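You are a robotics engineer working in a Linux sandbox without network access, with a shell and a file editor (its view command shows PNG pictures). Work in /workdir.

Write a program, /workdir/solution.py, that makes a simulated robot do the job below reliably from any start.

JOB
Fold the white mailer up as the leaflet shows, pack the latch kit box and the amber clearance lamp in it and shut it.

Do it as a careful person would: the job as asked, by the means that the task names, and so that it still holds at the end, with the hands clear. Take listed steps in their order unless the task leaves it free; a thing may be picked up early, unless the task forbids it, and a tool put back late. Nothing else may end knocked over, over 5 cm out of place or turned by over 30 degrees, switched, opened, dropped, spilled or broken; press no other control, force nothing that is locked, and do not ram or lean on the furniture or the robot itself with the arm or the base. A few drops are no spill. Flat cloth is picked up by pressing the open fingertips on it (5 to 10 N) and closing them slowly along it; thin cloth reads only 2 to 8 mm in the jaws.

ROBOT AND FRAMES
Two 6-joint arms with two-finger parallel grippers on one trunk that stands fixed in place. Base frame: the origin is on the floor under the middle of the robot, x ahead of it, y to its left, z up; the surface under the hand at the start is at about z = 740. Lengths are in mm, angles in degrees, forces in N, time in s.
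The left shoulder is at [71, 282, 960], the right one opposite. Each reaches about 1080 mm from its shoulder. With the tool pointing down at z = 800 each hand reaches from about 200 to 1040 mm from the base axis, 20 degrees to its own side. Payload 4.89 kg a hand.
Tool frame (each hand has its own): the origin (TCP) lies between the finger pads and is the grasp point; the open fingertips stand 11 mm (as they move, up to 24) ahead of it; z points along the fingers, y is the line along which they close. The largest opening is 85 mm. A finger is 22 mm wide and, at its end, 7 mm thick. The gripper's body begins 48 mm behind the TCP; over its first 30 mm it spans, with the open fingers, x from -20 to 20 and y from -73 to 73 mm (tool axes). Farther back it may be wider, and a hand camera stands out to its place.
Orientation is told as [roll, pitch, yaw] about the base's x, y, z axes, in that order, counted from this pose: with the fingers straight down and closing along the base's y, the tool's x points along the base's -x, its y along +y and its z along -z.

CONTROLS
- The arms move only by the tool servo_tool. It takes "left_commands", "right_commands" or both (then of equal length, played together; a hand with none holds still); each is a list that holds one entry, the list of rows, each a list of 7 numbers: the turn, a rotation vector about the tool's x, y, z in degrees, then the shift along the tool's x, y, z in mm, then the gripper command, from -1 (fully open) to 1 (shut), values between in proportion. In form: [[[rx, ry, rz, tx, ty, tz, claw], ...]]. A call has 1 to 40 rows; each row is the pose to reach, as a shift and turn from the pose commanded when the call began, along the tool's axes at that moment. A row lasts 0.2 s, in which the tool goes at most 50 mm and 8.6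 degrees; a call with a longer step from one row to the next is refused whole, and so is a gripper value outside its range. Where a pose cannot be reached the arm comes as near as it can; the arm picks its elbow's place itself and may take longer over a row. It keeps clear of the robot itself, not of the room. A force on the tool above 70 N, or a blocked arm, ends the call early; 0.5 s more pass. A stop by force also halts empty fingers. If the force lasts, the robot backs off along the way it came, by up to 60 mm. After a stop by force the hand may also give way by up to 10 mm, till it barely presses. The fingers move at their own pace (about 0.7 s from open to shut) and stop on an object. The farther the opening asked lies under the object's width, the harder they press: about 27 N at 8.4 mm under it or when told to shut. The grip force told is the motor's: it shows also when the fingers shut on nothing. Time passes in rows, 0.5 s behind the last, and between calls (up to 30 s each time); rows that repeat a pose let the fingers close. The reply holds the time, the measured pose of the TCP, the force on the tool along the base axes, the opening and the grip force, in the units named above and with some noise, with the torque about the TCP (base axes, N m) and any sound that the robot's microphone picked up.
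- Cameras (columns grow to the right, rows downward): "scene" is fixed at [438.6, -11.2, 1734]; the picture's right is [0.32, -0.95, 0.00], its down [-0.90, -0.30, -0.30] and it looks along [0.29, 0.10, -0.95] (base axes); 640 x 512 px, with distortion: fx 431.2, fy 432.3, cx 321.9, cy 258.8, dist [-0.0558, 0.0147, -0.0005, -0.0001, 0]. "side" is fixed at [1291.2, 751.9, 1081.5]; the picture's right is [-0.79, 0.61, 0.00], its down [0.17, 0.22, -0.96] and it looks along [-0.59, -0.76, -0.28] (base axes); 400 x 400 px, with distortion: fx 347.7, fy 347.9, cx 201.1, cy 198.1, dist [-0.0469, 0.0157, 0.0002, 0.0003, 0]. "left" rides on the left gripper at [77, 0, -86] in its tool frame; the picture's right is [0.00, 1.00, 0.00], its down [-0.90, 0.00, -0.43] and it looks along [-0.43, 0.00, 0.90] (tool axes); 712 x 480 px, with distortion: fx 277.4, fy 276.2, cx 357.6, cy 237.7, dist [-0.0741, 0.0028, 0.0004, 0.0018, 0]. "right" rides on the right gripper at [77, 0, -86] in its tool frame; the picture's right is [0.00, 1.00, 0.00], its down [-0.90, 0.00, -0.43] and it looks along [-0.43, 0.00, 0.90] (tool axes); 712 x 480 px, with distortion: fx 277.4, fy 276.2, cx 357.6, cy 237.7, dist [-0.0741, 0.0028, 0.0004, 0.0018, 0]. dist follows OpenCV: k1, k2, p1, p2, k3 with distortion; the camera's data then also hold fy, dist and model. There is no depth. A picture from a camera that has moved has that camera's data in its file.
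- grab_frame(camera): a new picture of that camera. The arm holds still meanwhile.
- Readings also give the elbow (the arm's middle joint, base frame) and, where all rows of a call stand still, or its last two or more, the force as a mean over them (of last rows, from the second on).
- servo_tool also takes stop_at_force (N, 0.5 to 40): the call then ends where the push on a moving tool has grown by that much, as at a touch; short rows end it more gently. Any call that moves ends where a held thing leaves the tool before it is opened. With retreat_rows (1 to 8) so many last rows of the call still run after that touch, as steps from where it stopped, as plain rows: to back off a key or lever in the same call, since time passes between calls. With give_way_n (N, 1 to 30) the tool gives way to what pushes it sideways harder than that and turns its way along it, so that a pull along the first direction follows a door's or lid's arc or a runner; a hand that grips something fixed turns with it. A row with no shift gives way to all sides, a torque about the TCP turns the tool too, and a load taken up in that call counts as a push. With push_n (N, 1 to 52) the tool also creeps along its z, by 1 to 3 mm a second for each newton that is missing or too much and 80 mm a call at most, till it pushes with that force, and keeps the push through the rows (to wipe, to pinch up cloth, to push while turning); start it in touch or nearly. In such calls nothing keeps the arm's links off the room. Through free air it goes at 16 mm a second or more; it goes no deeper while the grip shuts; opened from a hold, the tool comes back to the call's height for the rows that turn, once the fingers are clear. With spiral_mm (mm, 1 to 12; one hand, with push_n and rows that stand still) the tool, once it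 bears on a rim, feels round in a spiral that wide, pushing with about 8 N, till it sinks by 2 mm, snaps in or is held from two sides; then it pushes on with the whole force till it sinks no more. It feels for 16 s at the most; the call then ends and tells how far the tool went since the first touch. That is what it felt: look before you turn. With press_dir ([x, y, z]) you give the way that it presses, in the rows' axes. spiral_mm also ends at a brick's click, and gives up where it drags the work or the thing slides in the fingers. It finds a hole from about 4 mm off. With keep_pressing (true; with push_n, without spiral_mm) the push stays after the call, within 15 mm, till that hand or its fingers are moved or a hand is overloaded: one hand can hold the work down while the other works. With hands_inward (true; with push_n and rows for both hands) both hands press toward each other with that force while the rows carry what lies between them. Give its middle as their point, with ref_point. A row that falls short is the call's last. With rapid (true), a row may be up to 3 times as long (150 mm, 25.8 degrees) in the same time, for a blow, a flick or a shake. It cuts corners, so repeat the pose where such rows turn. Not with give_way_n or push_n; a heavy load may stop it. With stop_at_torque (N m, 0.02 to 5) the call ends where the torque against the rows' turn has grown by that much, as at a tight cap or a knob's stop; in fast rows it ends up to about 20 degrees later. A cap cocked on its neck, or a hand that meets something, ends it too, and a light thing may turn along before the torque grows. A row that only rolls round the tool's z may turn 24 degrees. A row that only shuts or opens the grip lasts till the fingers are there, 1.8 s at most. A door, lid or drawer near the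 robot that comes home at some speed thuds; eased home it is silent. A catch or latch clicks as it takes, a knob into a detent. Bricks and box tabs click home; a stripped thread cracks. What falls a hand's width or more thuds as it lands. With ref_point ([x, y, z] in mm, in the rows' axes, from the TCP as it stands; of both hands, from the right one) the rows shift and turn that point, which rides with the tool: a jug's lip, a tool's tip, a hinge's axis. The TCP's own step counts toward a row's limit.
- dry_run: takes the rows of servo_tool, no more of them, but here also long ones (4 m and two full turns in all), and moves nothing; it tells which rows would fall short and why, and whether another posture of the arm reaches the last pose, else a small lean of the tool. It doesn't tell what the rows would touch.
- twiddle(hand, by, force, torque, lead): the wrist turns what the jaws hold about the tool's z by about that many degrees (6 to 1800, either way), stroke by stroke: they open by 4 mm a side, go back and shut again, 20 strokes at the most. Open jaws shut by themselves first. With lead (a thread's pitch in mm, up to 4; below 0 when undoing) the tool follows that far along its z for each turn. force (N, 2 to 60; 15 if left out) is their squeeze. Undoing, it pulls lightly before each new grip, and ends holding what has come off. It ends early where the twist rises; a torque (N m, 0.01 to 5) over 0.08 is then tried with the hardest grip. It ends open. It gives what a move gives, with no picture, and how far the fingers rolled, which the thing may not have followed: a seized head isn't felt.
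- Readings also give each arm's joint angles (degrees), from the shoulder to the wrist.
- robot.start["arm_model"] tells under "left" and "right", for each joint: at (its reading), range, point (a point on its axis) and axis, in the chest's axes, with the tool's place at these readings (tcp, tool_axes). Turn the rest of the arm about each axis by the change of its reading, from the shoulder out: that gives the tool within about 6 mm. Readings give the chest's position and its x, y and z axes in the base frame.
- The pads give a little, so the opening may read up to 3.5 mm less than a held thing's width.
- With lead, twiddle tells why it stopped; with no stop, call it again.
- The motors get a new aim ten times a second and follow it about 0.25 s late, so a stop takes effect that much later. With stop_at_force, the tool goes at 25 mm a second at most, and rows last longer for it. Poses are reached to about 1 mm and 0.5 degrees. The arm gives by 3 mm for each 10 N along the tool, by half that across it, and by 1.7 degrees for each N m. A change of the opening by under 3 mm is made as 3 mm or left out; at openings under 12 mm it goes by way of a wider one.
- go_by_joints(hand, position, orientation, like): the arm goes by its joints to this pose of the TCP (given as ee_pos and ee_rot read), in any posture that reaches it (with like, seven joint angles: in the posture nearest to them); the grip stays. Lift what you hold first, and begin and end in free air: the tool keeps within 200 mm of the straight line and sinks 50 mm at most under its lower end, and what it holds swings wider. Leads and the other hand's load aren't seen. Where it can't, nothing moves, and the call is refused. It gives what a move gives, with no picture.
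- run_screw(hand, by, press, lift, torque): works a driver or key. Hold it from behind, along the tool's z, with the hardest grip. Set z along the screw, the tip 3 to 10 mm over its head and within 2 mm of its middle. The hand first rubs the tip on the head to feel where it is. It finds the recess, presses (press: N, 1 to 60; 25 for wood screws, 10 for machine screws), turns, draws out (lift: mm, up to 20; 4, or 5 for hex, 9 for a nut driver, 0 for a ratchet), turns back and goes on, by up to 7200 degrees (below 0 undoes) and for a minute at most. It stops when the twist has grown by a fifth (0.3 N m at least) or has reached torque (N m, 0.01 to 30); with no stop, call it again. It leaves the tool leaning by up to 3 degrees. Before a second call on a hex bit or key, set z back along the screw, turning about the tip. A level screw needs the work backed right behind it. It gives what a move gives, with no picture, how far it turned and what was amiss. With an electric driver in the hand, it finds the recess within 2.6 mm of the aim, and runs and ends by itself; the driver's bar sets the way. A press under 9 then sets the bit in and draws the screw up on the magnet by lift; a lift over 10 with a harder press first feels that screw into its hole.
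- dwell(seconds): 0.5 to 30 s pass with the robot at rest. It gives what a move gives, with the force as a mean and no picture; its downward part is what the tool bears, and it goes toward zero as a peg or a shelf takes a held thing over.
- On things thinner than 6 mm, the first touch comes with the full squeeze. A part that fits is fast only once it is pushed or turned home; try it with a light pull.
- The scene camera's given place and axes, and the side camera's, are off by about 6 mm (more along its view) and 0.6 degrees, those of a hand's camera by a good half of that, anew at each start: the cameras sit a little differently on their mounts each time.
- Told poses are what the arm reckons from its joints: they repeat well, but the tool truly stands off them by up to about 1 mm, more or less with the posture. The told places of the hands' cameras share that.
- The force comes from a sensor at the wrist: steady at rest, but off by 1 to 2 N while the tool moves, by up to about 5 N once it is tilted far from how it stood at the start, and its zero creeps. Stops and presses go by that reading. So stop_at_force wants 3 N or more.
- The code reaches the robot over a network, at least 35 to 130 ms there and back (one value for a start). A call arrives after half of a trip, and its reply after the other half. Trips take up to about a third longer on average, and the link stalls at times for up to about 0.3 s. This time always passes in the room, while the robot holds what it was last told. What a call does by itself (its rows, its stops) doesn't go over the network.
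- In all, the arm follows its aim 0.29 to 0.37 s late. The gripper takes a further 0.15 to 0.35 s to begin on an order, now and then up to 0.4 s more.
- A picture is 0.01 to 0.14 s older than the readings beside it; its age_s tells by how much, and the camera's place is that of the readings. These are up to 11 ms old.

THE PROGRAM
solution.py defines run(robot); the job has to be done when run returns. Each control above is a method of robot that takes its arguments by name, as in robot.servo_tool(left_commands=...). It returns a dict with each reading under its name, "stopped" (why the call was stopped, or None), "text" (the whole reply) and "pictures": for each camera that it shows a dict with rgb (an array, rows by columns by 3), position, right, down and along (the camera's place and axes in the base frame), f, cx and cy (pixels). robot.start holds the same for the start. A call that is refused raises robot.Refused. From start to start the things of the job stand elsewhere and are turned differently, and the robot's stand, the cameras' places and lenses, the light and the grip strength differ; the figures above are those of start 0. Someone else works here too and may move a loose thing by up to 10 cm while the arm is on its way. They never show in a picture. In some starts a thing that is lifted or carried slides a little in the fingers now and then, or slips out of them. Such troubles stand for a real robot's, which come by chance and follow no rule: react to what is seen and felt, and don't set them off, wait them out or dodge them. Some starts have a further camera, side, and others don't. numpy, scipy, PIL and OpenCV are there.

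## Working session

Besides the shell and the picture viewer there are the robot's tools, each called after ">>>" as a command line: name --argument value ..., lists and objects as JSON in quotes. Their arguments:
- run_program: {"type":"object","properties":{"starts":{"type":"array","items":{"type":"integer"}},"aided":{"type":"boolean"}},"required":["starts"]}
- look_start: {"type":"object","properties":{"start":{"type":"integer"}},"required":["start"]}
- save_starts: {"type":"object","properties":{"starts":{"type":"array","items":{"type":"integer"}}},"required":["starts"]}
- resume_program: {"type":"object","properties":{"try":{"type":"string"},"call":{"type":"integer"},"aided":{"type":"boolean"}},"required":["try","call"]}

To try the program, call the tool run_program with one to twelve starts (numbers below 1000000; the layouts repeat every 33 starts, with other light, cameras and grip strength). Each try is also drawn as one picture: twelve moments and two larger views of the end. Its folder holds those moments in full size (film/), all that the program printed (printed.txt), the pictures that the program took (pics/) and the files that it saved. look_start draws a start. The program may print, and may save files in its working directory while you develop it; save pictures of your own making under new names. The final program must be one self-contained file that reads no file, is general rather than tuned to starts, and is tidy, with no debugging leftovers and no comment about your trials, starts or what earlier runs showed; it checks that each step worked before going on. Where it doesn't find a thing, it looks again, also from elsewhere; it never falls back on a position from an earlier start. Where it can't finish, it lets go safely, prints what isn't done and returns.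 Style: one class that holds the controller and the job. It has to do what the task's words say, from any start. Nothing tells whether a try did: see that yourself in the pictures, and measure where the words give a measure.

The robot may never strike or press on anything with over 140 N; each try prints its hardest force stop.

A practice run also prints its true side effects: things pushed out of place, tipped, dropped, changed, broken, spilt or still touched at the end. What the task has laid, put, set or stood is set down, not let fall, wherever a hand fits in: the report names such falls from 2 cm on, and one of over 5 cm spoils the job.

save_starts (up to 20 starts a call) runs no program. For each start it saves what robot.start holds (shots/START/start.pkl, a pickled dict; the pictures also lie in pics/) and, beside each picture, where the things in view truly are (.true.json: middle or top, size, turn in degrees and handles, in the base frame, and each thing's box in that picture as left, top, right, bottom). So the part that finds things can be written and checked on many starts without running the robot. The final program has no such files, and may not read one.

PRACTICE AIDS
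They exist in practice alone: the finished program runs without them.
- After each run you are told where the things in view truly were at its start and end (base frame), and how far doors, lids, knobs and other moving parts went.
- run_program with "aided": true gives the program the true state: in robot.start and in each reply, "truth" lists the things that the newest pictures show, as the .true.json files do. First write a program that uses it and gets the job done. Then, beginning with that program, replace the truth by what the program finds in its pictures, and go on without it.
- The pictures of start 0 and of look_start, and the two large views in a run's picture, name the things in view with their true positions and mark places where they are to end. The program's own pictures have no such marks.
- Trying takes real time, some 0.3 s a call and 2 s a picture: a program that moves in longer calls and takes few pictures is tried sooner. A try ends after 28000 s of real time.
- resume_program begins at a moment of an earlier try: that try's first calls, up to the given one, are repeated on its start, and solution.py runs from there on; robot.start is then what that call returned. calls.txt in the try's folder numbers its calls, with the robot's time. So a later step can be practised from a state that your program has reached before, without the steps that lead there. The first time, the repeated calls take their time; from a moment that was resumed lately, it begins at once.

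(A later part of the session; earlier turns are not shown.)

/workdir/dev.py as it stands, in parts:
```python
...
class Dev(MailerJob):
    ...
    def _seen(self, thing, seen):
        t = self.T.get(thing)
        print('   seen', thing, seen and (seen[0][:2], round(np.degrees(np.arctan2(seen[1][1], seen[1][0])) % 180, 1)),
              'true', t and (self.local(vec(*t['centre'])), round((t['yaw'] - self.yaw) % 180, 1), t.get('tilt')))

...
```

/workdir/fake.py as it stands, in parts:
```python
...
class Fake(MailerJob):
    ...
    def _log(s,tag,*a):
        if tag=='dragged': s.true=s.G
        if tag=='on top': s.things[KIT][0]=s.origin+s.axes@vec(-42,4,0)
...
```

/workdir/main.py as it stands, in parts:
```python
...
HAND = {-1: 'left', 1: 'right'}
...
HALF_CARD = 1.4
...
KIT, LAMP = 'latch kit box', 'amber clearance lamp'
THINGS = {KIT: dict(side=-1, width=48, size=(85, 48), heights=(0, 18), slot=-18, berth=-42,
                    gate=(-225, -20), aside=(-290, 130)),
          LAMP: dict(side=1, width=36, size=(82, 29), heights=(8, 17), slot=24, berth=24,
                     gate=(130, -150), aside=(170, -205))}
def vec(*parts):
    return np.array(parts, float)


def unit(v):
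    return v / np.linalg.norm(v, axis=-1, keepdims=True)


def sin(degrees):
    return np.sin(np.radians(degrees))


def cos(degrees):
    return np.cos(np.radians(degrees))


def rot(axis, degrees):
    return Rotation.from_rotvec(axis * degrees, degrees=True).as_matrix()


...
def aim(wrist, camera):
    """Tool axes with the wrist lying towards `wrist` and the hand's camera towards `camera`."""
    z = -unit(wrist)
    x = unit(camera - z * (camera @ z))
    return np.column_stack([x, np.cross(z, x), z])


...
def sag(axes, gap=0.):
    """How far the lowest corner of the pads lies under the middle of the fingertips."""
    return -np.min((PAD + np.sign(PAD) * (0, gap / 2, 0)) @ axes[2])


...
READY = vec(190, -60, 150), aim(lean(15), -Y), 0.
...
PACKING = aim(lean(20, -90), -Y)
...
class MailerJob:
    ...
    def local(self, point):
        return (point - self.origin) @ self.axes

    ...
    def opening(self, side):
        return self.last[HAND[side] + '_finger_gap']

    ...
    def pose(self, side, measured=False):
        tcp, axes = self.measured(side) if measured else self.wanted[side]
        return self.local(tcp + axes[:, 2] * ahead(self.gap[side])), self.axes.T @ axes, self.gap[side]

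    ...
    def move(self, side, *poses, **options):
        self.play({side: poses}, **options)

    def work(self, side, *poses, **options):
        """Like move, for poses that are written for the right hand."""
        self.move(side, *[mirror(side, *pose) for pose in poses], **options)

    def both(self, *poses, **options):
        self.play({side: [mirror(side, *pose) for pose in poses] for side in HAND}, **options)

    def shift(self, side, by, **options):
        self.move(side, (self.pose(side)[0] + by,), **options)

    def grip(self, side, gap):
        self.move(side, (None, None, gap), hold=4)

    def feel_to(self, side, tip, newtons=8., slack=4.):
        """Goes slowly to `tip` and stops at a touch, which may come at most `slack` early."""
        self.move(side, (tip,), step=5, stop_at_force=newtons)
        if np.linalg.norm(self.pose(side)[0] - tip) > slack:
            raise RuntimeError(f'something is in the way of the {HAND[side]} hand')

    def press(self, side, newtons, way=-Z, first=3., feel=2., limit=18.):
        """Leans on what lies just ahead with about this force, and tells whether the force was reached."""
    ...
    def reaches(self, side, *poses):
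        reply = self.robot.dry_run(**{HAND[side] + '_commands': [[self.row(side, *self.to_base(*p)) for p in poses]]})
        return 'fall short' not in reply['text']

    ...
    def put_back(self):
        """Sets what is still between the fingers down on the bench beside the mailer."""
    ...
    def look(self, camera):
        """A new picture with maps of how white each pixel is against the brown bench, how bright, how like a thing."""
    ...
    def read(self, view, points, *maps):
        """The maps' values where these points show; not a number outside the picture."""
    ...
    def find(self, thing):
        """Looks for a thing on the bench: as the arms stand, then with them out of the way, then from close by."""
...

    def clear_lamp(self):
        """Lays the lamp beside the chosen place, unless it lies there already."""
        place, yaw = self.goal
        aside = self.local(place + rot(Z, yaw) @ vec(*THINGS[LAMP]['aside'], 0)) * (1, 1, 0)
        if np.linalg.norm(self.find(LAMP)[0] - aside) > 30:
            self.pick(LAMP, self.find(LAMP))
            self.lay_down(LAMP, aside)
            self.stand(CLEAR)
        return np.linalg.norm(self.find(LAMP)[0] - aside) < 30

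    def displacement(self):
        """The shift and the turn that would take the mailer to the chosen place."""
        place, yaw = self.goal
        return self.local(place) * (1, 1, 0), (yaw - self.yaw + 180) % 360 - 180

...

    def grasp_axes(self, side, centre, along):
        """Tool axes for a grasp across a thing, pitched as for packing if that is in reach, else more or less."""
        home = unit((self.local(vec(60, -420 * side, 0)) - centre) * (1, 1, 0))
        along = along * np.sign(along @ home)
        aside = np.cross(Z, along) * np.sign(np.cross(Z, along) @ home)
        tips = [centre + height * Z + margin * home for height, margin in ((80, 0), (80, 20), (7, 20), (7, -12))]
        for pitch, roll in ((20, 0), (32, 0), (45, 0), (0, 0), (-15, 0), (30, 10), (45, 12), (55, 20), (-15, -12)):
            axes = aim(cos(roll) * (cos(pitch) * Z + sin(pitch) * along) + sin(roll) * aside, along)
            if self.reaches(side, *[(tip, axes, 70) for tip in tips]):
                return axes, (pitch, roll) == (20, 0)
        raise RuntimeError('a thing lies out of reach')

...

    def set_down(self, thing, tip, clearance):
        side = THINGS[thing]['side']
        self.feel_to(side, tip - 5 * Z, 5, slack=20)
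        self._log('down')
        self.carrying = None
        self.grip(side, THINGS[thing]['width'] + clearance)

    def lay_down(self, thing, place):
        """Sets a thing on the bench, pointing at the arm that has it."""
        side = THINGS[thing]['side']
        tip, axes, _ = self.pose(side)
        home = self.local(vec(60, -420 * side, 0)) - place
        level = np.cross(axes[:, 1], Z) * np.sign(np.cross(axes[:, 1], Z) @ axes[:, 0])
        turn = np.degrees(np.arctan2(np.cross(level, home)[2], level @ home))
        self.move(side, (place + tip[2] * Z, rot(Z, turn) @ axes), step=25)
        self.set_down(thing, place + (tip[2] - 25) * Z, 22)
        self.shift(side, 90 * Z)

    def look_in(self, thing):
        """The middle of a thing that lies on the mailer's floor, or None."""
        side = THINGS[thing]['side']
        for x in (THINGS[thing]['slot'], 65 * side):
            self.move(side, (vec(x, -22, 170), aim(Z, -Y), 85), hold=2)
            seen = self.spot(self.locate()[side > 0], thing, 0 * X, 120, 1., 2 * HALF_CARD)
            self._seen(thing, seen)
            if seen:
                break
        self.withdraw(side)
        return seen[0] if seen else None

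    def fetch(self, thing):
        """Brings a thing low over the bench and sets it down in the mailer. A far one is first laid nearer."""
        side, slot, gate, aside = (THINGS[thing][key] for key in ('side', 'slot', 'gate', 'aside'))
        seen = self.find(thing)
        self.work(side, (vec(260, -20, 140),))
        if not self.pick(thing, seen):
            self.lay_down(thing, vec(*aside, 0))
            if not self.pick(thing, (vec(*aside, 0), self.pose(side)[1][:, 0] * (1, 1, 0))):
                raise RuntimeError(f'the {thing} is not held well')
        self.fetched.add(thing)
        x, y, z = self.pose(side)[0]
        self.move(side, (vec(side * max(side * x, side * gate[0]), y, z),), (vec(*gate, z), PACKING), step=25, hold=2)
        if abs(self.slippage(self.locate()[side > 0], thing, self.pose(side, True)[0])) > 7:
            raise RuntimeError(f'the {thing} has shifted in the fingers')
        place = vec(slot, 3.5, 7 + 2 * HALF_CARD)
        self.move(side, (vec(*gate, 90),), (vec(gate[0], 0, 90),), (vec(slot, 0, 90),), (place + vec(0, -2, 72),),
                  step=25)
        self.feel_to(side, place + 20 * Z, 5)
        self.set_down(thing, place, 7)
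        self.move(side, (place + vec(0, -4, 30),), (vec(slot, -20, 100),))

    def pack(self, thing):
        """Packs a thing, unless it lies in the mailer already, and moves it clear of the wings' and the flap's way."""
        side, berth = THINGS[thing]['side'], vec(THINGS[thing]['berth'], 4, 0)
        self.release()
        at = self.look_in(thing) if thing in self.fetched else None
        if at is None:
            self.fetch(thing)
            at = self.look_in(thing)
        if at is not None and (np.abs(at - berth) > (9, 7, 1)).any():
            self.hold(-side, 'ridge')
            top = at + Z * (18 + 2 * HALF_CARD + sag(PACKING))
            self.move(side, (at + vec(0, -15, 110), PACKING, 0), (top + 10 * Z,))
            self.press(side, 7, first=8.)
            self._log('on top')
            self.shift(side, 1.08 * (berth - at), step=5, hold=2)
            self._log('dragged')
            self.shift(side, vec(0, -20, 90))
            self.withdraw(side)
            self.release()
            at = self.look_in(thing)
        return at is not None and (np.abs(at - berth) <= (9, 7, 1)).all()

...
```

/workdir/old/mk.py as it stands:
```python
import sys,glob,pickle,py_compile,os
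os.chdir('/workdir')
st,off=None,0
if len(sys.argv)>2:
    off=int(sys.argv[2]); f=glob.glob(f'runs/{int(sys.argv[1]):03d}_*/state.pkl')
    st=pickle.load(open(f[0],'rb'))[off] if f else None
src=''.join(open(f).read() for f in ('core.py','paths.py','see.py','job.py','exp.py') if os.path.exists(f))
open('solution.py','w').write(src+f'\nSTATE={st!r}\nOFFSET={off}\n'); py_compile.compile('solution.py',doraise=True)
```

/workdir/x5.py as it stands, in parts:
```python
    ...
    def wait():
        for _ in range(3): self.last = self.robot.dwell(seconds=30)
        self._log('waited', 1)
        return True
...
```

```bash
cd /workdir && python3 - <<'E'
s=open('main.py').read()
def between(a,b,new):
    global s
    i=s.index(a); j=s.index(b,i); s=s[:i]+new+s[j:]
between("    def clear_lamp(","    def displacement(",'''    def aside(self, thing):
        """Where a thing may wait beside the chosen place."""
        place, yaw = self.goal
        return self.local(place + rot(Z, yaw) @ vec(*THINGS[thing]['aside'], 0)) * (1, 1, 0)

    def clear_lamp(self):
        """Lays the lamp out of the way, pointing at the right arm."""
        place = self.aside(LAMP)
        self.pick(LAMP, self.find(LAMP))
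        self.move(1, (place + self.pose(1)[0][2] * Z, self.pitched(self.home(1, place), 20)), step=25)
        self.set_down(LAMP, place + 7 * Z, 22)
        self.shift(1, 75 * Z, hold=2)
        seen = self.spot(self.look('right'), LAMP, place, 170, 1.) or self.find(LAMP)
        return np.linalg.norm(seen[0] - place) < 50

''')
between("    def grasp_axes(","    def set_down(",'''    def home(self, side, point):
        """The level direction from a point to the foot of an arm."""
        return unit((self.local(vec(60, -420 * side, 0)) - point) * (1, 1, 0))

    @staticmethod
    def pitched(way, angle):
        """Tool axes with the wrist and the camera towards a level direction."""
        return aim(cos(angle) * Z + sin(angle) * way, way)

    def grasp_axes(self, side, centre, along):
        """Tool axes for a grasp across a thing, pitched as for packing, or None if that is out of reach."""
        home = self.home(side, centre)
        axes = self.pitched(along * np.sign(along @ home), 20)
        tips = [centre + height * Z + margin * home for height, margin in ((80, 0), (80, 20), (7, 20), (7, -15))]
        return axes if self.reaches(side, *[(tip, axes, 70) for tip in tips]) else None

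    def drag(self, side, spot, by):
        """Bears on a thing's top above `spot` with the shut fingers and slides it along."""
        self.move(side, (spot + Z * (28 + sag(self.pose(side)[1])),))
        if self.press(side, 7, first=8.):
            self._log('on top')
            self.shift(side, by, step=5, hold=2)
            self._log('dragged')

    def draw_aside(self, thing, centre, along):
        """Slides a thing that lies too far or too near for a grasp to where it may wait."""
        side, way = THINGS[thing]['side'], self.aside(thing) - centre
        spot = centre + 20 * along * np.sign(along @ way)
        for angle in (0, 25, 48):
            axes = self.pitched(self.home(side, spot), angle)
            if self.reaches(side, *[(spot + height * Z, axes, 0) for height in (70, 10)]):
                break
        else:
            raise RuntimeError(f'the {thing} lies out of reach')
        self.move(side, (spot + 70 * Z, axes, 0))
        self.drag(side, spot, way)
        self.move(side, (self.pose(side)[0] + 20 * Z,), (self.pose(side)[0] + 70 * Z, None, 85), hold=2)

    def pick(self, thing, seen):
        """Takes a thing off the bench, once the hand's camera has seen it from right above."""
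        side, width, above = THINGS[thing]['side'], THINGS[thing]['width'], False
        for _ in range(7):
            centre, axes = seen[0], self.grasp_axes(side, *seen)
            if axes is None:
                self.draw_aside(thing, *seen)
            elif above:
                break
            else:
                self.move(side, (centre + 80 * Z, axes, 85), hold=2)
            below = self.pose(side)[0] * (1, 1, 0)
            close = self.spot(self.look(HAND[side]), thing, below, 170, 1.)
            seen = close or self.find(thing)
            self._seen(thing, seen)
            above = axes is not None and max(np.linalg.norm(seen[0] - below),
                                             np.linalg.norm(self.pose(side)[0][:2] - below[:2])) < 15
        else:
            raise RuntimeError(f'the {thing} is not seen well enough')
        tip = centre + Z * (3 + sag(axes, width))
        self.move(side, (tip + 24 * Z, axes, width + 22))
        self.feel_to(side, tip)
        self.grip(side, width - 12)
        self._log('grip')
        if abs(self.opening(side) - width) > 7:
            raise RuntimeError(f'the {thing} is not between the fingers')
        self.carrying = thing
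        self.shift(side, 25 * Z, step=12)

''')
between("    def lay_down(","    def look_in(","")
between('''        """Brings a thing low over the bench''',"        self.fetched.add(thing)",'''        """Brings a thing low over the bench and sets it down in the mailer."""
        side, slot, gate = (THINGS[thing][key] for key in ('side', 'slot', 'gate'))
        seen = self.find(thing)
        self.work(side, (vec(260, -20, 140),))
        self.pick(thing, seen)
''')
between("            top = at + Z * (18","            self.shift(side, vec(0, -20, 90))",'''            self.move(side, (at + vec(0, -15, 110), PACKING, 0))
            self.drag(side, at + 2 * HALF_CARD * Z, 1.08 * (berth - at))
''')
s=s.replace('''            close = self.spot(self.look(HAND[side]), thing, below, 170, 1.)
            seen = close or self.find(thing)
            self._seen(thing, seen)
            above = axes is not None and max(np.linalg.norm(seen[0] - below),
                                             np.linalg.norm(self.pose(side)[0][:2] - below[:2])) < 15
''','''            seen = self.spot(self.look(HAND[side]), thing, below, 170, 1.) or self.find(thing)
            self._seen(thing, seen)
            above = axes is not None and np.linalg.norm(seen[0][:2] - self.pose(side)[0][:2]) < 15
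''').replace('''            below = self.pose(side)[0] * (1, 1, 0)
            seen = self.spot(self.look(HAND[side]), thing, below, 170, 1.) or self.find(thing)
''','''            seen = self.spot(self.look(HAND[side]), thing, self.pose(side)[0], 170, 1.) or self.find(thing)
''')
open('main.py','w').write(s)
E
awk 'length>120 && !/self\._/' main.py; sed -n '/    def home(/,/    def look_in/p' main.py
cat > x_far.py <<'E'

class Far(Dev):
    """only the handling of the things: lamp aside, slide, calibrate, then pick the kit and put it down again"""
    def plan(self):
        return MailerJob.plan(self)[:4] + [('kit', self.kit), ('lamp away', self.away), ('lamp', self.lamp)]
    def aside(self, thing):
        return MailerJob.aside(self, thing) + (vec(-10, 40, 0) if thing == KIT else 0)
    def kit(self):
        seen = self.find(KIT); self._seen(KIT, seen)
        self.work(-1, (vec(260, -20, 140),))
        self.pick(KIT, seen)
        self.put_back(); self.shift(-1, 90 * Z); self.both(READY)
        return True
    def away(self):
        self.pick(LAMP, self.find(LAMP))
        tip, axes, _ = self.pose(1)
        place = self.aside(LAMP); place = place + 97 * self.home(1, place)
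        self.move(1, (place + tip[2] * Z, self.pitched(self.home(1, place), 0)), step=25)
        self.set_down(LAMP, place + 7 * Z, 22); self.shift(1, 90 * Z); self.both(READY)
        return True
    def lamp(self):
        seen = self.find(LAMP); self._seen(LAMP, seen)
        self.work(1, (vec(260, -20, 140),))
        self.pick(LAMP, seen)
        self.put_back(); self.shift(1, 90 * Z)
        return True
Dev = Far
E
python3 mk.py x=x_far.py
```

```text
    def home(self, side, point):
        """The level direction from a point to the foot of an arm."""
        return unit((self.local(vec(60, -420 * side, 0)) - point) * (1, 1, 0))

    @staticmethod
    def pitched(way, angle):
        """Tool axes with the wrist and the camera towards a level direction."""
        return aim(cos(angle) * Z + sin(angle) * way, way)

    def grasp_axes(self, side, centre, along):
        """Tool axes for a grasp across a thing, pitched as for packing, or None if that is out of reach."""
        home = self.home(side, centre)
        axes = self.pitched(along * np.sign(along @ home), 20)
        tips = [centre + height * Z + margin * home for height, margin in ((80, 0), (80, 20), (7, 20), (7, -15))]
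        return axes if self.reaches(side, *[(tip, axes, 70) for tip in tips]) else None

    def drag(self, side, spot, by):
        """Bears on a thing's top above `spot` with the shut fingers and slides it along."""
        self.move(side, (spot + Z * (28 + sag(self.pose(side)[1])),))
        if self.press(side, 7, first=8.):
            self._log('on top')
            self.shift(side, by, step=5, hold=2)
            self._log('dragged')

    def draw_aside(self, thing, centre, along):
        """Slides a thing that lies too far or too near for a grasp to where it may wait."""
        side, way = THINGS[thing]['side'], self.aside(thing) - centre
        spot = centre + 20 * along * np.sign(along @ way)
        for angle in (0, 25, 48):
            axes = self.pitched(self.home(side, spot), angle)
            if self.reaches(side, *[(spot + height * Z, axes, 0) for height in (70, 10)]):
                break
        else:
            raise RuntimeError(f'the {thing} lies out of reach')
        self.move(side, (spot + 70 * Z, axes, 0))
        self.drag(side, spot, way)
        self.move(side, (self.pose(side)[0] + 20 * Z,), (self.pose(side)[0] + 70 * Z, None, 85), hold=2)

    def pick(self, thing, seen):
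        """Takes a thing off the bench, once the hand's camera has seen it from right above."""
        side, width, above = THINGS[thing]['side'], THINGS[thing]['width'], False
        for _ in range(7):
            centre, axes = seen[0], self.grasp_axes(side, *seen)
            if axes is None:
                self.draw_aside(thing, *seen)
            elif above:
                break
            else:
                self.move(side, (centre + 80 * Z, axes, 85), hold=2)
            seen = self.spot(self.look(HAND[side]), thing, self.pose(side)[0], 170, 1.) or self.find(thing)
            self._seen(thing, seen)
            above = axes is not None and np.linalg.norm(seen[0][:2] - self.pose(side)[0][:2]) < 15
        else:
            raise RuntimeError(f'the {thing} is not seen well enough')
        tip = centre + Z * (3 + sag(axes, width))
        self.move(side, (tip + 24 * Z, axes, width + 22))
        self.feel_to(side, tip)
        self.grip(side, width - 12)
        self._log('grip')
        if abs(self.opening(side) - width) > 7:
            raise RuntimeError(f'the {thing} is not between the fingers')
        self.carrying = thing
        self.shift(side, 25 * Z, step=12)

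    def set_down(self, thing, tip, clearance):
        side = THINGS[thing]['side']
        self.feel_to(side, tip - 5 * Z, 5, slack=20)
        self._log('down')
        self.carrying = None
        self.grip(side, THINGS[thing]['width'] + clearance)

    def look_in(self, thing):
```

>>> run_program --starts '[2332,2091,1161,30,25]' --aided true

```text
start 2332: the program ran to its end; ended at 210 s after 141 calls; force stops 0; side effects: none; picture: runs/075_start2332/film.png
truly, at the start (base frame, mm): white mailer middle [793.0, 167.0, 741.0], turned -145.0 degrees; latch kit box middle [1063.0, 346.0, 749.0], turned -121.0 degrees; white mailer inside top [795.0, 163.0, 743.0], turned -145.0 degrees; amber clearance lamp middle [589.0, -37.0, 749.0], turned -138.0 degrees; white mailer right inner wall middle [633.0, 56.0, 741.0], turned to 0.0 degrees (shut 90.0, open 0.0); white mailer right back ear middle [747.0, 33.0, 741.0], turned to 0.0 degrees (shut 90.0, open 0.0); white mailer right lid wing middle [803.0, -33.0, 741.0], turned to 0.0 degrees (shut 90.0, open 0.0); white mailer right wall top middle [661.0, 75.0, 741.0], turned to 0.0 degrees (shut 90.0, open 0.0); white mailer right outer wall middle [690.0, 95.0, 741.0], turned to -0.0 degrees (shut 90.0, open 0.0); brown bullet plug middle [727.0, -301.0, 746.0], turned 45.0 degrees; brown bullet plug middle [704.0, -324.0, 746.0], turned 45.0 degrees; green bullet plug middle [688.0, -340.0, 746.0], turned 45.0 degrees; white mailer front wall middle [744.0, 237.0, 741.0], turned to 0.0 degrees (shut 90.0, open 0.0); green bullet plug middle [665.0, -363.0, 746.0], turned 45.0 degrees; white mailer right front ear middle [651.0, 171.0, 741.0], turned to -0.0 degrees (shut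 90.0, open 0.0); white mailer lid middle [889.0, 27.0, 741.0], turned to -0.0 degrees (shut 90.0, open 0.0)
truly, at the end (base frame, mm): white mailer middle [660.0, 15.0, 741.0], turned -106.0 degrees; latch kit box middle [903.0, 256.0, 749.0], turned -121.0 degrees; white mailer inside top [664.0, 14.0, 743.0], turned -106.0 degrees; amber clearance lamp middle [415.0, -93.0, 749.0], turned -136.0 degrees; green bullet plug middle [665.0, -363.0, 746.0], turned 45.0 degrees; green bullet plug middle [688.0, -340.0, 746.0], turned 45.0 degrees; white mailer right inner wall middle [606.0, -172.0, 742.0], turned to 0.0 degrees (shut 90.0, open 0.0); brown bullet plug middle [704.0, -324.0, 746.0], turned 45.0 degrees; white mailer right wall top middle [615.0, -139.0, 742.0], turned to -0.0 degrees (shut 90.0, open 0.0); brown bullet plug middle [727.0, -301.0, 746.0], turned 45.0 degrees; white mailer right front ear middle [548.0, -71.0, 742.0], turned to 0.1 degrees (shut 90.0, open 0.0)
truly, parts that move: white mailer right inner wall turns from 90 (shut) to 0 (open) degrees: 0 at the start, 0 to 0 on the way, 0 at the end; white mailer right back ear turns from 90 (shut) to 0 (open) degrees: 0 at the start, -0.1 to 0.2 on the way, 0 at the end; white mailer right lid wing turns from 90 (shut) to 0 (open) degrees: 0 at the start, -0.1 to 0 on the way, 0 at the end; white mailer right wall top turns from 90 (shut) to 0 (open) degrees: 0 at the start, 0 to 0 on the way, -0 at the end; white mailer right outer wall turns from 90 (shut) to 0 (open) degrees: -0 at the start, -0 to 0.1 on the way, 0 at the end; white mailer front wall turns from 90 (shut) to 0 (open) degrees: 0 at the start, 0 to 0.1 on the way, 0.1 at the end; white mailer right front ear turns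 from 90 (shut) to 0 (open) degrees: -0 at the start, -0 to 0.1 on the way, 0.1 at the end; white mailer lid turns from 90 (shut) to 0 (open) degrees: -0 at the start, -0 to 0.1 on the way, 0 at the end
The mailer is folded, packed and shut.

start 2091: the program ran to its end; ended at 289 s after 186 calls; force stops 0; side effects: none; picture: runs/075_start2091/film.png
truly, at the start (base frame, mm): white mailer middle [772.0, 226.0, 741.0], turned -150.0 degrees; latch kit box middle [985.0, 411.0, 749.0], turned -145.0 degrees; white mailer inside top [774.0, 223.0, 743.0], turned -150.0 degrees; amber clearance lamp middle [537.0, -71.0, 749.0], turned -135.0 degrees; white mailer right inner wall middle [605.0, 128.0, 741.0], turned to 0.0 degrees (shut 90.0, open 0.0); brown bullet plug middle [656.0, -301.0, 746.0], turned 45.0 degrees; white mailer right front ear middle [632.0, 241.0, 741.0], turned to -0.0 degrees (shut 90.0, open 0.0); white mailer right lid wing middle [768.0, 26.0, 741.0], turned to 0.0 degrees (shut 90.0, open 0.0); white mailer right back ear middle [717.0, 96.0, 741.0], turned to 0.0 degrees (shut 90.0, open 0.0); white mailer right wall top middle [634.0, 145.0, 741.0], turned to 0.0 degrees (shut 90.0, open 0.0); brown bullet plug middle [634.0, -324.0, 746.0], turned 45.0 degrees; white mailer front wall middle [729.0, 299.0, 741.0], turned to 0.0 degrees (shut 90.0, open 0.0); green bullet plug middle [617.0, -340.0, 746.0], turned 45.0 degrees; white mailer right outer wall middle [665.0, 163.0, 741.0], turned to -0.0 degrees (shut 90.0, open 0.0); green bullet plug middle [595.0, -363.0, 746.0], turned 45.0 degrees; white mailer left front ear middle [828.0, 356.0, 741.0], turned to -0.0 degrees (shut 90.0, open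 0.0)
truly, at the end (base frame, mm): white mailer middle [628.0, 36.0, 742.0], turned -108.0 degrees; latch kit box middle [986.0, 411.0, 749.0], turned -145.0 degrees; white mailer inside top [632.0, 35.0, 743.0], turned -108.0 degrees; amber clearance lamp middle [383.0, -64.0, 749.0], turned -132.0 degrees; green bullet plug middle [595.0, -363.0, 746.0], turned 45.0 degrees; green bullet plug middle [617.0, -340.0, 746.0], turned 45.0 degrees; brown bullet plug middle [634.0, -324.0, 746.0], turned 45.0 degrees; brown bullet plug middle [656.0, -301.0, 746.0], turned 45.0 degrees; white mailer right inner wall middle [570.0, -149.0, 742.0], turned to 0.0 degrees (shut 90.0, open 0.0); green test lead middle [696.0, -441.0, 742.0]; white mailer right wall top middle [580.0, -116.0, 742.0], turned to -0.0 degrees (shut 90.0, open 0.0); brown test lead middle [734.0, -402.0, 742.0]; white mailer left front ear middle [583.0, 170.0, 742.0], turned to 0.1 degrees (shut 90.0, open 0.0)
truly, parts that move: white mailer right inner wall turns from 90 (shut) to 0 (open) degrees: 0 at the start, 0 to 0 on the way, 0 at the end; white mailer right front ear turns from 90 (shut) to 0 (open) degrees: -0 at the start, -0 to -0 on the way, 0 at the end; white mailer right lid wing turns from 90 (shut) to 0 (open) degrees: 0 at the start, -0.1 to 0 on the way, -0 at the end; white mailer right back ear turns from 90 (shut) to 0 (open) degrees: 0 at the start, -0.2 to 0.4 on the way, -0 at the end; white mailer right wall top turns from 90 (shut) to 0 (open) degrees: 0 at the start, 0 to 0 on the way, -0 at the end; white mailer front wall turns from 90 (shut) to 0 (open) degrees: 0 at the start, 0 to 0.2 on the way, 0.2 at the end; white mailer right outer wall turns from 90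 (shut) to 0 (open) degrees: -0 at the start, -0 to -0 on the way, 0 at the end; white mailer left front ear turns from 90 (shut) to 0 (open) degrees: -0 at the start, -0 to 0.1 on the way, 0.1 at the end
Trouble: stopped in row 3 (right hand): the held thing left the tool; the commanded pose is now the measured o
  FAILED clear_lamp ()
The mailer is folded, packed and shut.

start 1161: the program ran to its end; ended at 267 s after 168 calls; force stops 0; side effects: none; picture: runs/075_start1161/film.png
truly, at the start (base frame, mm): white mailer middle [778.0, 186.0, 741.0], turned -161.0 degrees; latch kit box middle [1086.0, 353.0, 749.0], turned -144.0 degrees; white mailer inside top [780.0, 182.0, 743.0], turned -161.0 degrees; amber clearance lamp middle [609.0, -19.0, 749.0], turned -142.0 degrees; white mailer right lid wing middle [734.0, -9.0, 741.0], turned to 0.0 degrees (shut 90.0, open 0.0); white mailer right front ear middle [643.0, 229.0, 741.0], turned to -0.0 degrees (shut 90.0, open 0.0); white mailer right back ear middle [698.0, 70.0, 741.0], turned to 0.0 degrees (shut 90.0, open 0.0); white mailer right inner wall middle [595.0, 123.0, 741.0], turned to 0.0 degrees (shut 90.0, open 0.0); white mailer right wall top middle [627.0, 134.0, 741.0], turned to 0.0 degrees (shut 90.0, open 0.0); brown bullet plug middle [727.0, -301.0, 746.0], turned 45.0 degrees; brown bullet plug middle [704.0, -324.0, 746.0], turned 45.0 degrees; green bullet plug middle [688.0, -340.0, 746.0], turned 45.0 degrees; white mailer front wall middle [751.0, 267.0, 741.0], turned to 0.0 degrees (shut 90.0, open 0.0); green bullet plug middle [665.0, -363.0, 746.0], turned 45.0 degrees; white mailer right outer wall middle [660.0, 145.0, 741.0], turned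 to -0.0 degrees (shut 90.0, open 0.0); white mailer lid middle [833.0, 26.0, 741.0], turned to -0.0 degrees (shut 90.0, open 0.0)
truly, at the end (base frame, mm): white mailer middle [663.0, -3.0, 742.0], turned -105.0 degrees; latch kit box middle [903.0, 243.0, 749.0], turned -144.0 degrees; white mailer inside top [667.0, -4.0, 743.0], turned -105.0 degrees; amber clearance lamp middle [422.0, -113.0, 749.0], turned -141.0 degrees; green bullet plug middle [665.0, -363.0, 746.0], turned 45.0 degrees; white mailer right inner wall middle [613.0, -190.0, 742.0], turned to 0.0 degrees (shut 90.0, open 0.0); green bullet plug middle [688.0, -340.0, 746.0], turned 45.0 degrees; brown bullet plug middle [704.0, -324.0, 746.0], turned 45.0 degrees; white mailer right wall top middle [622.0, -157.0, 742.0], turned to 0.1 degrees (shut 90.0, open 0.0); white mailer right front ear middle [552.0, -91.0, 742.0], turned to 0.4 degrees (shut 90.0, open 0.0); brown bullet plug middle [727.0, -301.0, 746.0], turned 45.0 degrees; white mailer right outer wall middle [631.0, -124.0, 742.0], turned to 0.0 degrees (shut 90.0, open 0.0)
truly, parts that move: white mailer right lid wing turns from 90 (shut) to 0 (open) degrees: 0 at the start, -0.5 to 0 on the way, 0 at the end; white mailer right front ear turns from 90 (shut) to 0 (open) degrees: -0 at the start, -0 to 0.4 on the way, 0.4 at the end; white mailer right back ear turns from 90 (shut) to 0 (open) degrees: 0 at the start, -0.1 to 0.4 on the way, 0 at the end; white mailer right inner wall turns from 90 (shut) to 0 (open) degrees: 0 at the start, 0 to 0 on the way, 0 at the end; white mailer right wall top turns from 90 (shut) to 0 (open) degrees: 0 at the start, 0 to 0.1 on the way, 0.1 at the end; white mailer front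 wall turns from 90 (shut) to 0 (open) degrees: 0 at the start, 0 to 0.1 on the way, 0.1 at the end; white mailer right outer wall turns from 90 (shut) to 0 (open) degrees: -0 at the start, -0 to 0.1 on the way, 0 at the end; white mailer lid turns from 90 (shut) to 0 (open) degrees: -0 at the start, -0 to 0.2 on the way, 0.2 at the end
The mailer is folded, packed and shut.

start 30: the program ran to its end; ended at 242 s after 159 calls; force stops 0; side effects: none; picture: runs/075_start30/film.png
truly, at the start (base frame, mm): white mailer middle [808.0, 211.0, 741.0], turned -170.0 degrees; latch kit box middle [1088.0, 366.0, 749.0], turned -167.0 degrees; white mailer inside top [809.0, 207.0, 743.0], turned -170.0 degrees; amber clearance lamp middle [590.0, -59.0, 749.0], turned -127.0 degrees; white mailer right front ear middle [681.0, 273.0, 741.0], turned to -0.0 degrees (shut 90.0, open 0.0); white mailer right inner wall middle [617.0, 176.0, 741.0], turned to 0.0 degrees (shut 90.0, open 0.0); white mailer right wall top middle [651.0, 182.0, 741.0], turned to 0.0 degrees (shut 90.0, open 0.0); white mailer right outer wall middle [685.0, 188.0, 741.0], turned to -0.0 degrees (shut 90.0, open 0.0); brown bullet plug middle [704.0, -324.0, 746.0], turned 45.0 degrees; brown bullet plug middle [727.0, -301.0, 746.0], turned 45.0 degrees; green bullet plug middle [688.0, -340.0, 746.0], turned 45.0 degrees; green bullet plug middle [665.0, -363.0, 746.0], turned 45.0 degrees; white mailer right lid wing middle [735.0, 25.0, 741.0], turned to 0.0 degrees (shut 90.0, open 0.0); white mailer front wall middle [793.0, 294.0, 741.0], turned to 0.0 degrees (shut 90.0, open 0.0); white mailer right back ear middle [711.0, 108.0, 741.0], turned to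 0.0 degrees (shut 90.0, open 0.0); white mailer tuck flap middle [852.0, -35.0, 741.0], turned to -0.0 degrees (shut 90.0, open 0.0)
truly, at the end (base frame, mm): white mailer middle [645.0, -2.0, 742.0], turned -106.0 degrees; latch kit box middle [886.0, 241.0, 749.0], turned -167.0 degrees; white mailer inside top [648.0, -3.0, 743.0], turned -106.0 degrees; amber clearance lamp middle [402.0, -114.0, 749.0], turned -138.0 degrees; green bullet plug middle [665.0, -363.0, 746.0], turned 45.0 degrees; white mailer right inner wall middle [593.0, -189.0, 741.0], turned to 0.0 degrees (shut 90.0, open 0.0); green bullet plug middle [688.0, -340.0, 746.0], turned 45.0 degrees; white mailer right wall top middle [602.0, -156.0, 741.0], turned to 0.0 degrees (shut 90.0, open 0.0); brown bullet plug middle [704.0, -324.0, 746.0], turned 45.0 degrees; white mailer right front ear middle [533.0, -89.0, 742.0], turned to 0.4 degrees (shut 90.0, open 0.0); brown bullet plug middle [727.0, -301.0, 746.0], turned 45.0 degrees; white mailer right outer wall middle [611.0, -122.0, 742.0], turned to -0.0 degrees (shut 90.0, open 0.0)
truly, parts that move: white mailer right front ear turns from 90 (shut) to 0 (open) degrees: -0 at the start, -0 to 0.4 on the way, 0.4 at the end; white mailer right inner wall turns from 90 (shut) to 0 (open) degrees: 0 at the start, 0 to 0 on the way, 0 at the end; white mailer right wall top turns from 90 (shut) to 0 (open) degrees: 0 at the start, 0 to 0 on the way, 0 at the end; white mailer right outer wall turns from 90 (shut) to 0 (open) degrees: -0 at the start, -0 to -0 on the way, -0 at the end; white mailer right lid wing turns from 90 (shut) to 0 (open) degrees: 0 at the start, -0.1 to 0 on the way, 0 at the end; white mailer front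 wall turns from 90 (shut) to 0 (open) degrees: 0 at the start, 0 to 0.1 on the way, 0.1 at the end; white mailer right back ear turns from 90 (shut) to 0 (open) degrees: 0 at the start, -0.2 to 0.3 on the way, -0 at the end; white mailer tuck flap turns from 90 (shut) to 0 (open) degrees: -0 at the start, -0 to 0.3 on the way, 0.3 at the end
The mailer is folded, packed and shut.

start 25: the program ran to its end; ended at 215 s after 142 calls; force stops 0; side effects: none; picture: runs/075_start25/film.png
truly, at the start (base frame, mm): white mailer middle [760.0, 211.0, 741.0], turned -138.0 degrees; latch kit box middle [999.0, 272.0, 749.0], turned -107.0 degrees; white mailer inside top [763.0, 208.0, 743.0], turned -138.0 degrees; amber clearance lamp middle [516.0, -120.0, 749.0], turned -147.0 degrees; white mailer right front ear middle [619.0, 199.0, 741.0], turned to -0.0 degrees (shut 90.0, open 0.0); white mailer front wall middle [703.0, 275.0, 741.0], turned to -0.0 degrees (shut 90.0, open 0.0); white mailer right inner wall middle [615.0, 83.0, 741.0], turned to 0.0 degrees (shut 90.0, open 0.0); white mailer right outer wall middle [666.0, 128.0, 741.0], turned to -0.0 degrees (shut 90.0, open 0.0); white mailer right wall top middle [640.0, 105.0, 741.0], turned to 0.0 degrees (shut 90.0, open 0.0); white mailer left front ear middle [789.0, 350.0, 741.0], turned to -0.0 degrees (shut 90.0, open 0.0); white mailer right back ear middle [731.0, 73.0, 741.0], turned to 0.0 degrees (shut 90.0, open 0.0); white mailer right lid wing middle [794.0, 15.0, 741.0], turned to 0.0 degrees (shut 90.0, open 0.0); white mailer left outer wall middle [854.0, 294.0, 741.0], turned to -0.0 degrees (shut 90.0, open 0.0); white mailer back wall middle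 [817.0, 147.0, 741.0], turned to -0.0 degrees (shut 90.0, open 0.0); white mailer left wall top middle [880.0, 317.0, 741.0], turned to 0.0 degrees (shut 90.0, open 0.0); brown bullet plug middle [656.0, -372.0, 746.0], turned 45.0 degrees
truly, at the end (base frame, mm): white mailer middle [663.0, 6.0, 742.0], turned -106.0 degrees; latch kit box middle [909.0, 248.0, 749.0], turned -108.0 degrees; white mailer inside top [667.0, 5.0, 743.0], turned -106.0 degrees; amber clearance lamp middle [421.0, -103.0, 749.0], turned -139.0 degrees; green bullet plug middle [595.0, -434.0, 746.0], turned 45.0 degrees; green bullet plug middle [617.0, -411.0, 746.0], turned 45.0 degrees; brown bullet plug middle [634.0, -395.0, 746.0], turned 45.0 degrees; brown bullet plug middle [656.0, -372.0, 746.0], turned 45.0 degrees; white mailer right inner wall middle [609.0, -181.0, 742.0], turned to 0.0 degrees (shut 90.0, open 0.0); white mailer right wall top middle [618.0, -148.0, 742.0], turned to 0.0 degrees (shut 90.0, open 0.0); green test lead middle [696.0, -512.0, 742.0]; white mailer right front ear middle [550.0, -80.0, 742.0], turned to 0.3 degrees (shut 90.0, open 0.0); brown test lead middle [734.0, -473.0, 742.0]
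truly, parts that move: white mailer right front ear turns from 90 (shut) to 0 (open) degrees: -0 at the start, -0 to 0.3 on the way, 0.3 at the end; white mailer front wall turns from 90 (shut) to 0 (open) degrees: -0 at the start, -0 to 0.2 on the way, 0.2 at the end; white mailer right inner wall turns from 90 (shut) to 0 (open) degrees: 0 at the start, 0 to 0 on the way, 0 at the end; white mailer right outer wall turns from 90 (shut) to 0 (open) degrees: -0 at the start, -0 to -0 on the way, 0 at the end; white mailer right wall top turns from 90 (shut) to 0 (open) degrees: 0 at the start, 0 to 0 on the way, 0 at the end; white mailer left front ear turns from 90 (shut) to 0 (open) degrees: -0 at the start, -0 to 0.1 on the way, 0.1 at the end; white mailer right back ear turns from 90 (shut) to 0 (open) degrees: 0 at the start, -0.1 to 0.3 on the way, -0 at the end; white mailer right lid wing turns from 90 (shut) to 0 (open) degrees: 0 at the start, 0 to 0.1 on the way, 0.1 at the end
The mailer is folded, packed and shut.
```

```bash
cd /workdir && for d in runs/075_*; do echo "== $d"; sed -n '/== kit/,$p' $d/dev.txt | grep -vE "^   (grip|down)" | sed 's/np.float64//g; s/array//g; s/amber clearance //; s/latch //; s/  */ /g' | cut -c1-130; done
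```

```text
== runs/075_start1161
== kit #92 t=153
 seen kit box (([-453.9, 320.3]), (140.7)) true (([-450.6, 319.2, 9.1]), (140.7), 0)
 on top l [-438.3 307.3 22.1] F[ 1. -2.6 7.7] g0.0 
 dragged l [-285.9 158.9 22.1] F[-2. 2.5 7.8] g0.0 
 seen kit box (([-297.3, 169. ]), (141.0)) true (([-297.8, 170.1, 9.1]), (140.7), 0)
 seen kit box (([-297.1, 169. ]), (141.1)) true (([-297.8, 170.1, 9.1]), (140.7), 0)
== lamp away #121 t=200
 seen lamp (([ 172.2, -220.1]), (146.6)) true (([ 174. , -220.9, 9.1]), (146.7), 0)
== lamp #135 t=219
 seen lamp (([ 250.8, -260.5]), (144.2)) true (([ 249.4, -260. , 9.1]), (143.7), 0)
 on top r [ 234.5 -248.4 18. ] F[ 1.8 -1.4 9.4] g0.0 
 dragged r [ 153.9 -192.6 18.1] F[ 2.2 -2. 7.4] g0.0 
 seen lamp (([ 168.3, -204.4]), (144.5)) true (([ 169.7, -204.4, 9.1]), (143.7), 0)
 seen lamp (([ 168.1, -204.2]), (144.1)) true (([ 169.7, -204.4, 9.1]), (143.7), 0)
The mailer is folded, packed and shut.
== END #161 t=256
== runs/075_start2091
== kit #127 t=205
 seen kit box (([-466.3, 227.6]), (142.4)) true (([-466.3, 226.2, 10.3]), (142.7), 0)
 seen kit box (([-465.8, 226.3]), (142.5)) true (([-466.3, 226.2, 10.3]), (142.7), 0)
== lamp away #141 t=225
 seen lamp (([ 205.9, -180.7]), (150.9)) true (([ 206.1, -180.8, 10.3]), (150.7), 0)
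== lamp #155 t=244
 seen lamp (([ 257.2, -246. ]), (156.8)) true (([ 255.5, -243.8, 10.3]), (155.7), 0)
 on top r [ 238.9 -238.4 18.8] F[ 0.7 -1. 9.3] g0.0 
 dragged r [ 152.6 -197.5 18.9] F[ 2.2 -2.3 8.9] g0.0 
 seen lamp (([ 171. , -203.2]), (155.1)) true (([ 170.1, -202.8, 10.3]), (155.7), 0)
 seen lamp (([ 170.1, -203.1]), (155.3)) true (([ 170.1, -202.8, 10.3]), (155.7), 0)
The mailer is folded, packed and shut.
== END #179 t=278
== runs/075_start2332
== kit #68 t=106
 seen kit box (([-433.5, 297.4]), (165.5)) true (([-429.9, 295.2, 9.1]), (165.2), 0)
 on top l [-414.2 292.4 22.5] F[-0.1 -2. 7.8] g0.0 
 dragged l [-282.3 165.9 22.6] F[-2.4 1.6 8.2] g0.0 
 seen kit box (([-298.1, 166.8]), (165.4)) true (([-297.9, 166.9, 9.1]), (165.2), 0)
 seen kit box (([-298.2, 166.5]), (165.4)) true (([-297.9, 166.9, 9.1]), (165.2), 0)
== lamp away #96 t=150
 seen lamp (([ 180.1, -213.1]), (149.7)) true (([ 180.8, -212.7, 9.1]), (149.2), 0)
== lamp #110 t=168
 seen lamp (([ 258.6, -248. ]), (150.5)) true (([ 257.4, -246.7, 9.1]), (149.2), 0)
 on top r [ 241.2 -238.3 18. ] F[ 0.5 -2. 6.6] g0.0 
 dragged r [ 152.7 -195.2 17.9] F[ 1.3 -1.8 6.8] g0.0 
 seen lamp (([ 174.1, -205.8]), (149.9)) true (([ 174.5, -205.2, 9.1]), (150.2), 0)
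 seen lamp (([ 173.5, -205.6]), (150.3)) true (([ 174.5, -205.2, 9.1]), (150.2), 0)
The mailer is folded, packed and shut.
== END #134 t=200
== runs/075_start25
== kit #68 t=109
 seen kit box (([-349.9, 251.4]), (0.0)) true (([-350.7, 246.4, 8.7]), (179.4), 0)
 on top l [-330.2 251.2 23.1] F[ 1. -1.5 8.1] g0.0 
 dragged l [-281.3 171.1 23. ] F[-2.2 2.5 7.5] g0.0 
 seen kit box (([-302.7, 168. ]), (178.0)) true (([-301.9, 165.9, 8.7]), (178.4), 0)
 seen kit box (([-303.7, 166.3]), (177.7)) true (([-301.9, 165.9, 8.7]), (178.4), 0)
== lamp away #96 t=151
 seen lamp (([ 183.8, -212. ]), (147.5)) true (([ 183.5, -211.2, 8.7]), (147.4), 0)
== lamp #110 t=169
 seen lamp (([ 248.6, -257.3]), (147.0)) true (([ 249.7, -255.3, 8.7]), (147.4), 0)
 on top r [ 231.6 -246.3 17.5] F[ 1.8 -1.6 6.3] g0.0 
 dragged r [ 153.2 -193.7 17.5] F[ 3.2 -2.2 8.8] g0.0 
 seen lamp (([ 173.1, -203.3]), (147.4)) true (([ 172.5, -201.9, 8.7]), (147.4), 0)
 seen lamp (([ 172.9, -202.9]), (147.5)) true (([ 172.5, -201.9, 8.7]), (147.4), 0)
The mailer is folded, packed and shut.
== END #135 t=204
== runs/075_start30
== kit #86 t=140
 seen kit box (([-475.1, 332.2]), (117.3)) true (([-472.5, 329.2, 9. ]), (118.5), 0)
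 on top l [-466.1 314.1 22.3] F[-0.2 -2.3 6.1] g0.0 
 dragged l [-292.5 153.3 22.2] F[-2.9 2.1 7.9] g0.0 
 seen kit box (([-297.8, 167.3]), (118.6)) true (([-298.2, 167.8, 9. ]), (118.5), 0)
 seen kit box (([-297.5, 166.6]), (118.7)) true (([-298.2, 167.8, 9. ]), (118.5), 0)
== lamp away #114 t=183
 seen lamp (([ 183., -208.]), (148.0)) true (([ 183.5, -208.5, 9. ]), (147.5), 0)
== lamp #128 t=200
 seen lamp (([ 250.1, -257.8]), (146.3)) true (([ 248.7, -256.8, 9. ]), (146.5), 0)
 on top r [ 233.8 -246.2 17.9] F[ 1.4 -0. 6.6] g0.0 
 dragged r [ 153.7 -193.3 18. ] F[ 1.9 -0.6 6.6] g0.0 
 seen lamp (([ 173.4, -205. ]), (147.5)) true (([ 173.2, -205.1, 9. ]), (147.5), 0)
 seen lamp (([ 173.4, -205. ]), (147.4)) true (([ 173.2, -205.1, 9. ]), (147.5), 0)
The mailer is folded, packed and shut.
== END #152 t=232
```

```bash
cd /workdir && sed -n '1,/== kit/p' runs/075_start2091/dev.txt | sed 's/np.float64//g; s/array//g; s/amber clearance //; s/  */ /g' | cut -c1-170; grep -h "mounts" runs/06[6-9]_*/dev.txt runs/075*/dev.txt | awk '{printf "%.1f ", $NF}'
```

```text
== choose a place #0 t=0
 fit [778.3 204.6] -149.4 moved [-0.6 -0.3 0.6] n 379/0 sd 0.26 ERR [ 5.7 21.8] 0.3
 goal (([640., 10., 740.]), -105.0) [0. 0. 0. 0. 0. 0.6 0. 0. ]
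== lay the lamp aside #4 t=5
 seen lamp (([341.2, 113.6]), (13.7)) true (([348.1, 114.1, 9. ]), (14.4), 0)
 seen lamp (([341.3, 113.1]), (13.8)) true (([348.1, 114.1, 9. ]), (14.4), 0)
 grip l [ 142.3 -404.4 259.9] F[-0.5 -0.1 -0.2] g0.0 r [340.8 113.3 6.5] F[ 0.2 -0.3 -1.8] g35.9 
 !! stopped in row 3 (right hand): the held thing left the tool; the commanded pose is now the measured one
Trouble: stopped in row 3 (right hand): the held thing left the tool; the commanded pose is now the measured one
 at play:242 < move:249 < shift:259 < pick:1020 < clear_lamp:670 < safely:1222
 trouble l [ 142.3 -404.4 259.9] F[-0.4 -0.2 -0.2] g0.0 r [341.4 112.8 31.3] F[ 0. -0.4 -1.7] g23.9 
 FAILED clear_lamp ()
 seen lamp (([341.9, 116.8]), (8.8)) true (([348.7, 117.2, 9. ]), (9.4), 0)
 seen lamp (([342.1, 116.4]), (9.3)) true (([348.7, 117.2, 9. ]), (9.4), 0)
 grip l [ 142.3 -404.4 259.9] F[-0.2 -0.3 -0.4] g0.0 r [342.6 116.5 6.4] F[ 0.3 -0.5 -1.5] g35.9 
 down l [ 142.3 -404.4 259.9] F[-0.5 -0.2 -0.1] g0.0 r [482.6 69.5 5.4] F[-0.2 0.1 -1. ] g35.9 
== lay the blank ready #37 t=42
 fit [778.3 204.6] -149.4 moved [-0.5 -1.7 -0. ] n 380/0 sd 0.26 ERR [ 5.7 21.8] 0.3
 drag [218.2 96.9 0. ] 44.4
 pressed l [-108.5 -32.3 4.3] F[ 0.8 -1. 10.3] g0.0 r [108.8 112.5 3.9] F[1.3 0.5 8.2] g0.0 
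 dragged l [194.5 1.6 4.1] F[-4.5 -2.8 10.7] g0.0 r [219.8 259. 3.5] F[-0.8 -5.1 9.9] g0.0 
 fit [641.4 66.6] -123.2 moved [-4.2 1.3 -0.8] n 379/0 sd 0.35 
 drag [48.1 29.8 0. ] 18.2
 pressed l [-120.4 -9.6 4.6] F[ 0.1 -1.4 8.9] g0.0 r [120.8 90. 3.8] F[ 2.1 -1.5 9.1] g0.0 
 dragged l [-57.6 -19.3 5. ] F[-3.5 1. 7.8] g0.0 r [132.9 158. 3.3] F[ 1.4 -5.9 8.5] g0.0 
 fit [622.9 22.6] -114.1 moved [-2.8 -0.2 0.1] n 381/0 sd 0.38 
 drag [ 4.5 20.7 0. ] 9.1
 pressed l [-123.4 -1.3 5.2] F[ 1.8 -1.2 8.7] g0.0 r [124. 81.8 3.2] F[ 0.9 -1.7 8.4] g0.0 
 dragged l [-118.1 -0.7 5.3] F[-3.4 1.4 7.8] g0.0 r [112.2 124.4 2.8] F[ 2.5 -5.3 8.6] g0.0 
 fit [627.2 15.3] -110.7 moved [-0.4 0.2 0.4] n 379/0 sd 0.39 
 drag [ 0.5 13.9 0. ] 5.7
 pressed l [-125.1 1.8 5.3] F[ 0. -1.7 11. ] g0.0 r [124.1 78.2 3.2] F[ 0.6 -1.4 7.8] g0.0 
 dragged l [-124.3 3.9 5.2] F[-2. 0.5 10.1] g0.0 r [116.1 106.2 3.3] F[ 3.4 -5.4 7.8] g0.0 
 fit [633.8 11.8] -107.4 moved [-1.4 -0.2 0.2] n 379/0 sd 0.39 
 drag [-0.2 6.4 0. ] 2.4
== check the cameras #116 t=190
 fit [633.9 11.9] -107.4 moved [ 0.8 0.5 -0. ] n 378/0 sd 0.38 
 fit [627.9 35.4] -107.7 moved [ 0.2 3.7 -0.3] n 2262/0 sd 0.12 ERR [ 0.8 -0.3] -0.1
 mounts [-0.67, 3.4, -2.38, 0.14, -0.1, -0.07] [-0.41, -5.03, -6.77, 0.1, 0.32, -0.13] [2.37, 5.14, -1.42, -0.73, 0.53, 0.18] 738.6501564316779
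== kit #127 t=205
739.9 739.9 738.5 740.5 740.1 740.0 739.7 740.1 739.9 740.0 739.7 740.1 739.5 739.6 739.9 738.7 739.9 740.0 
```

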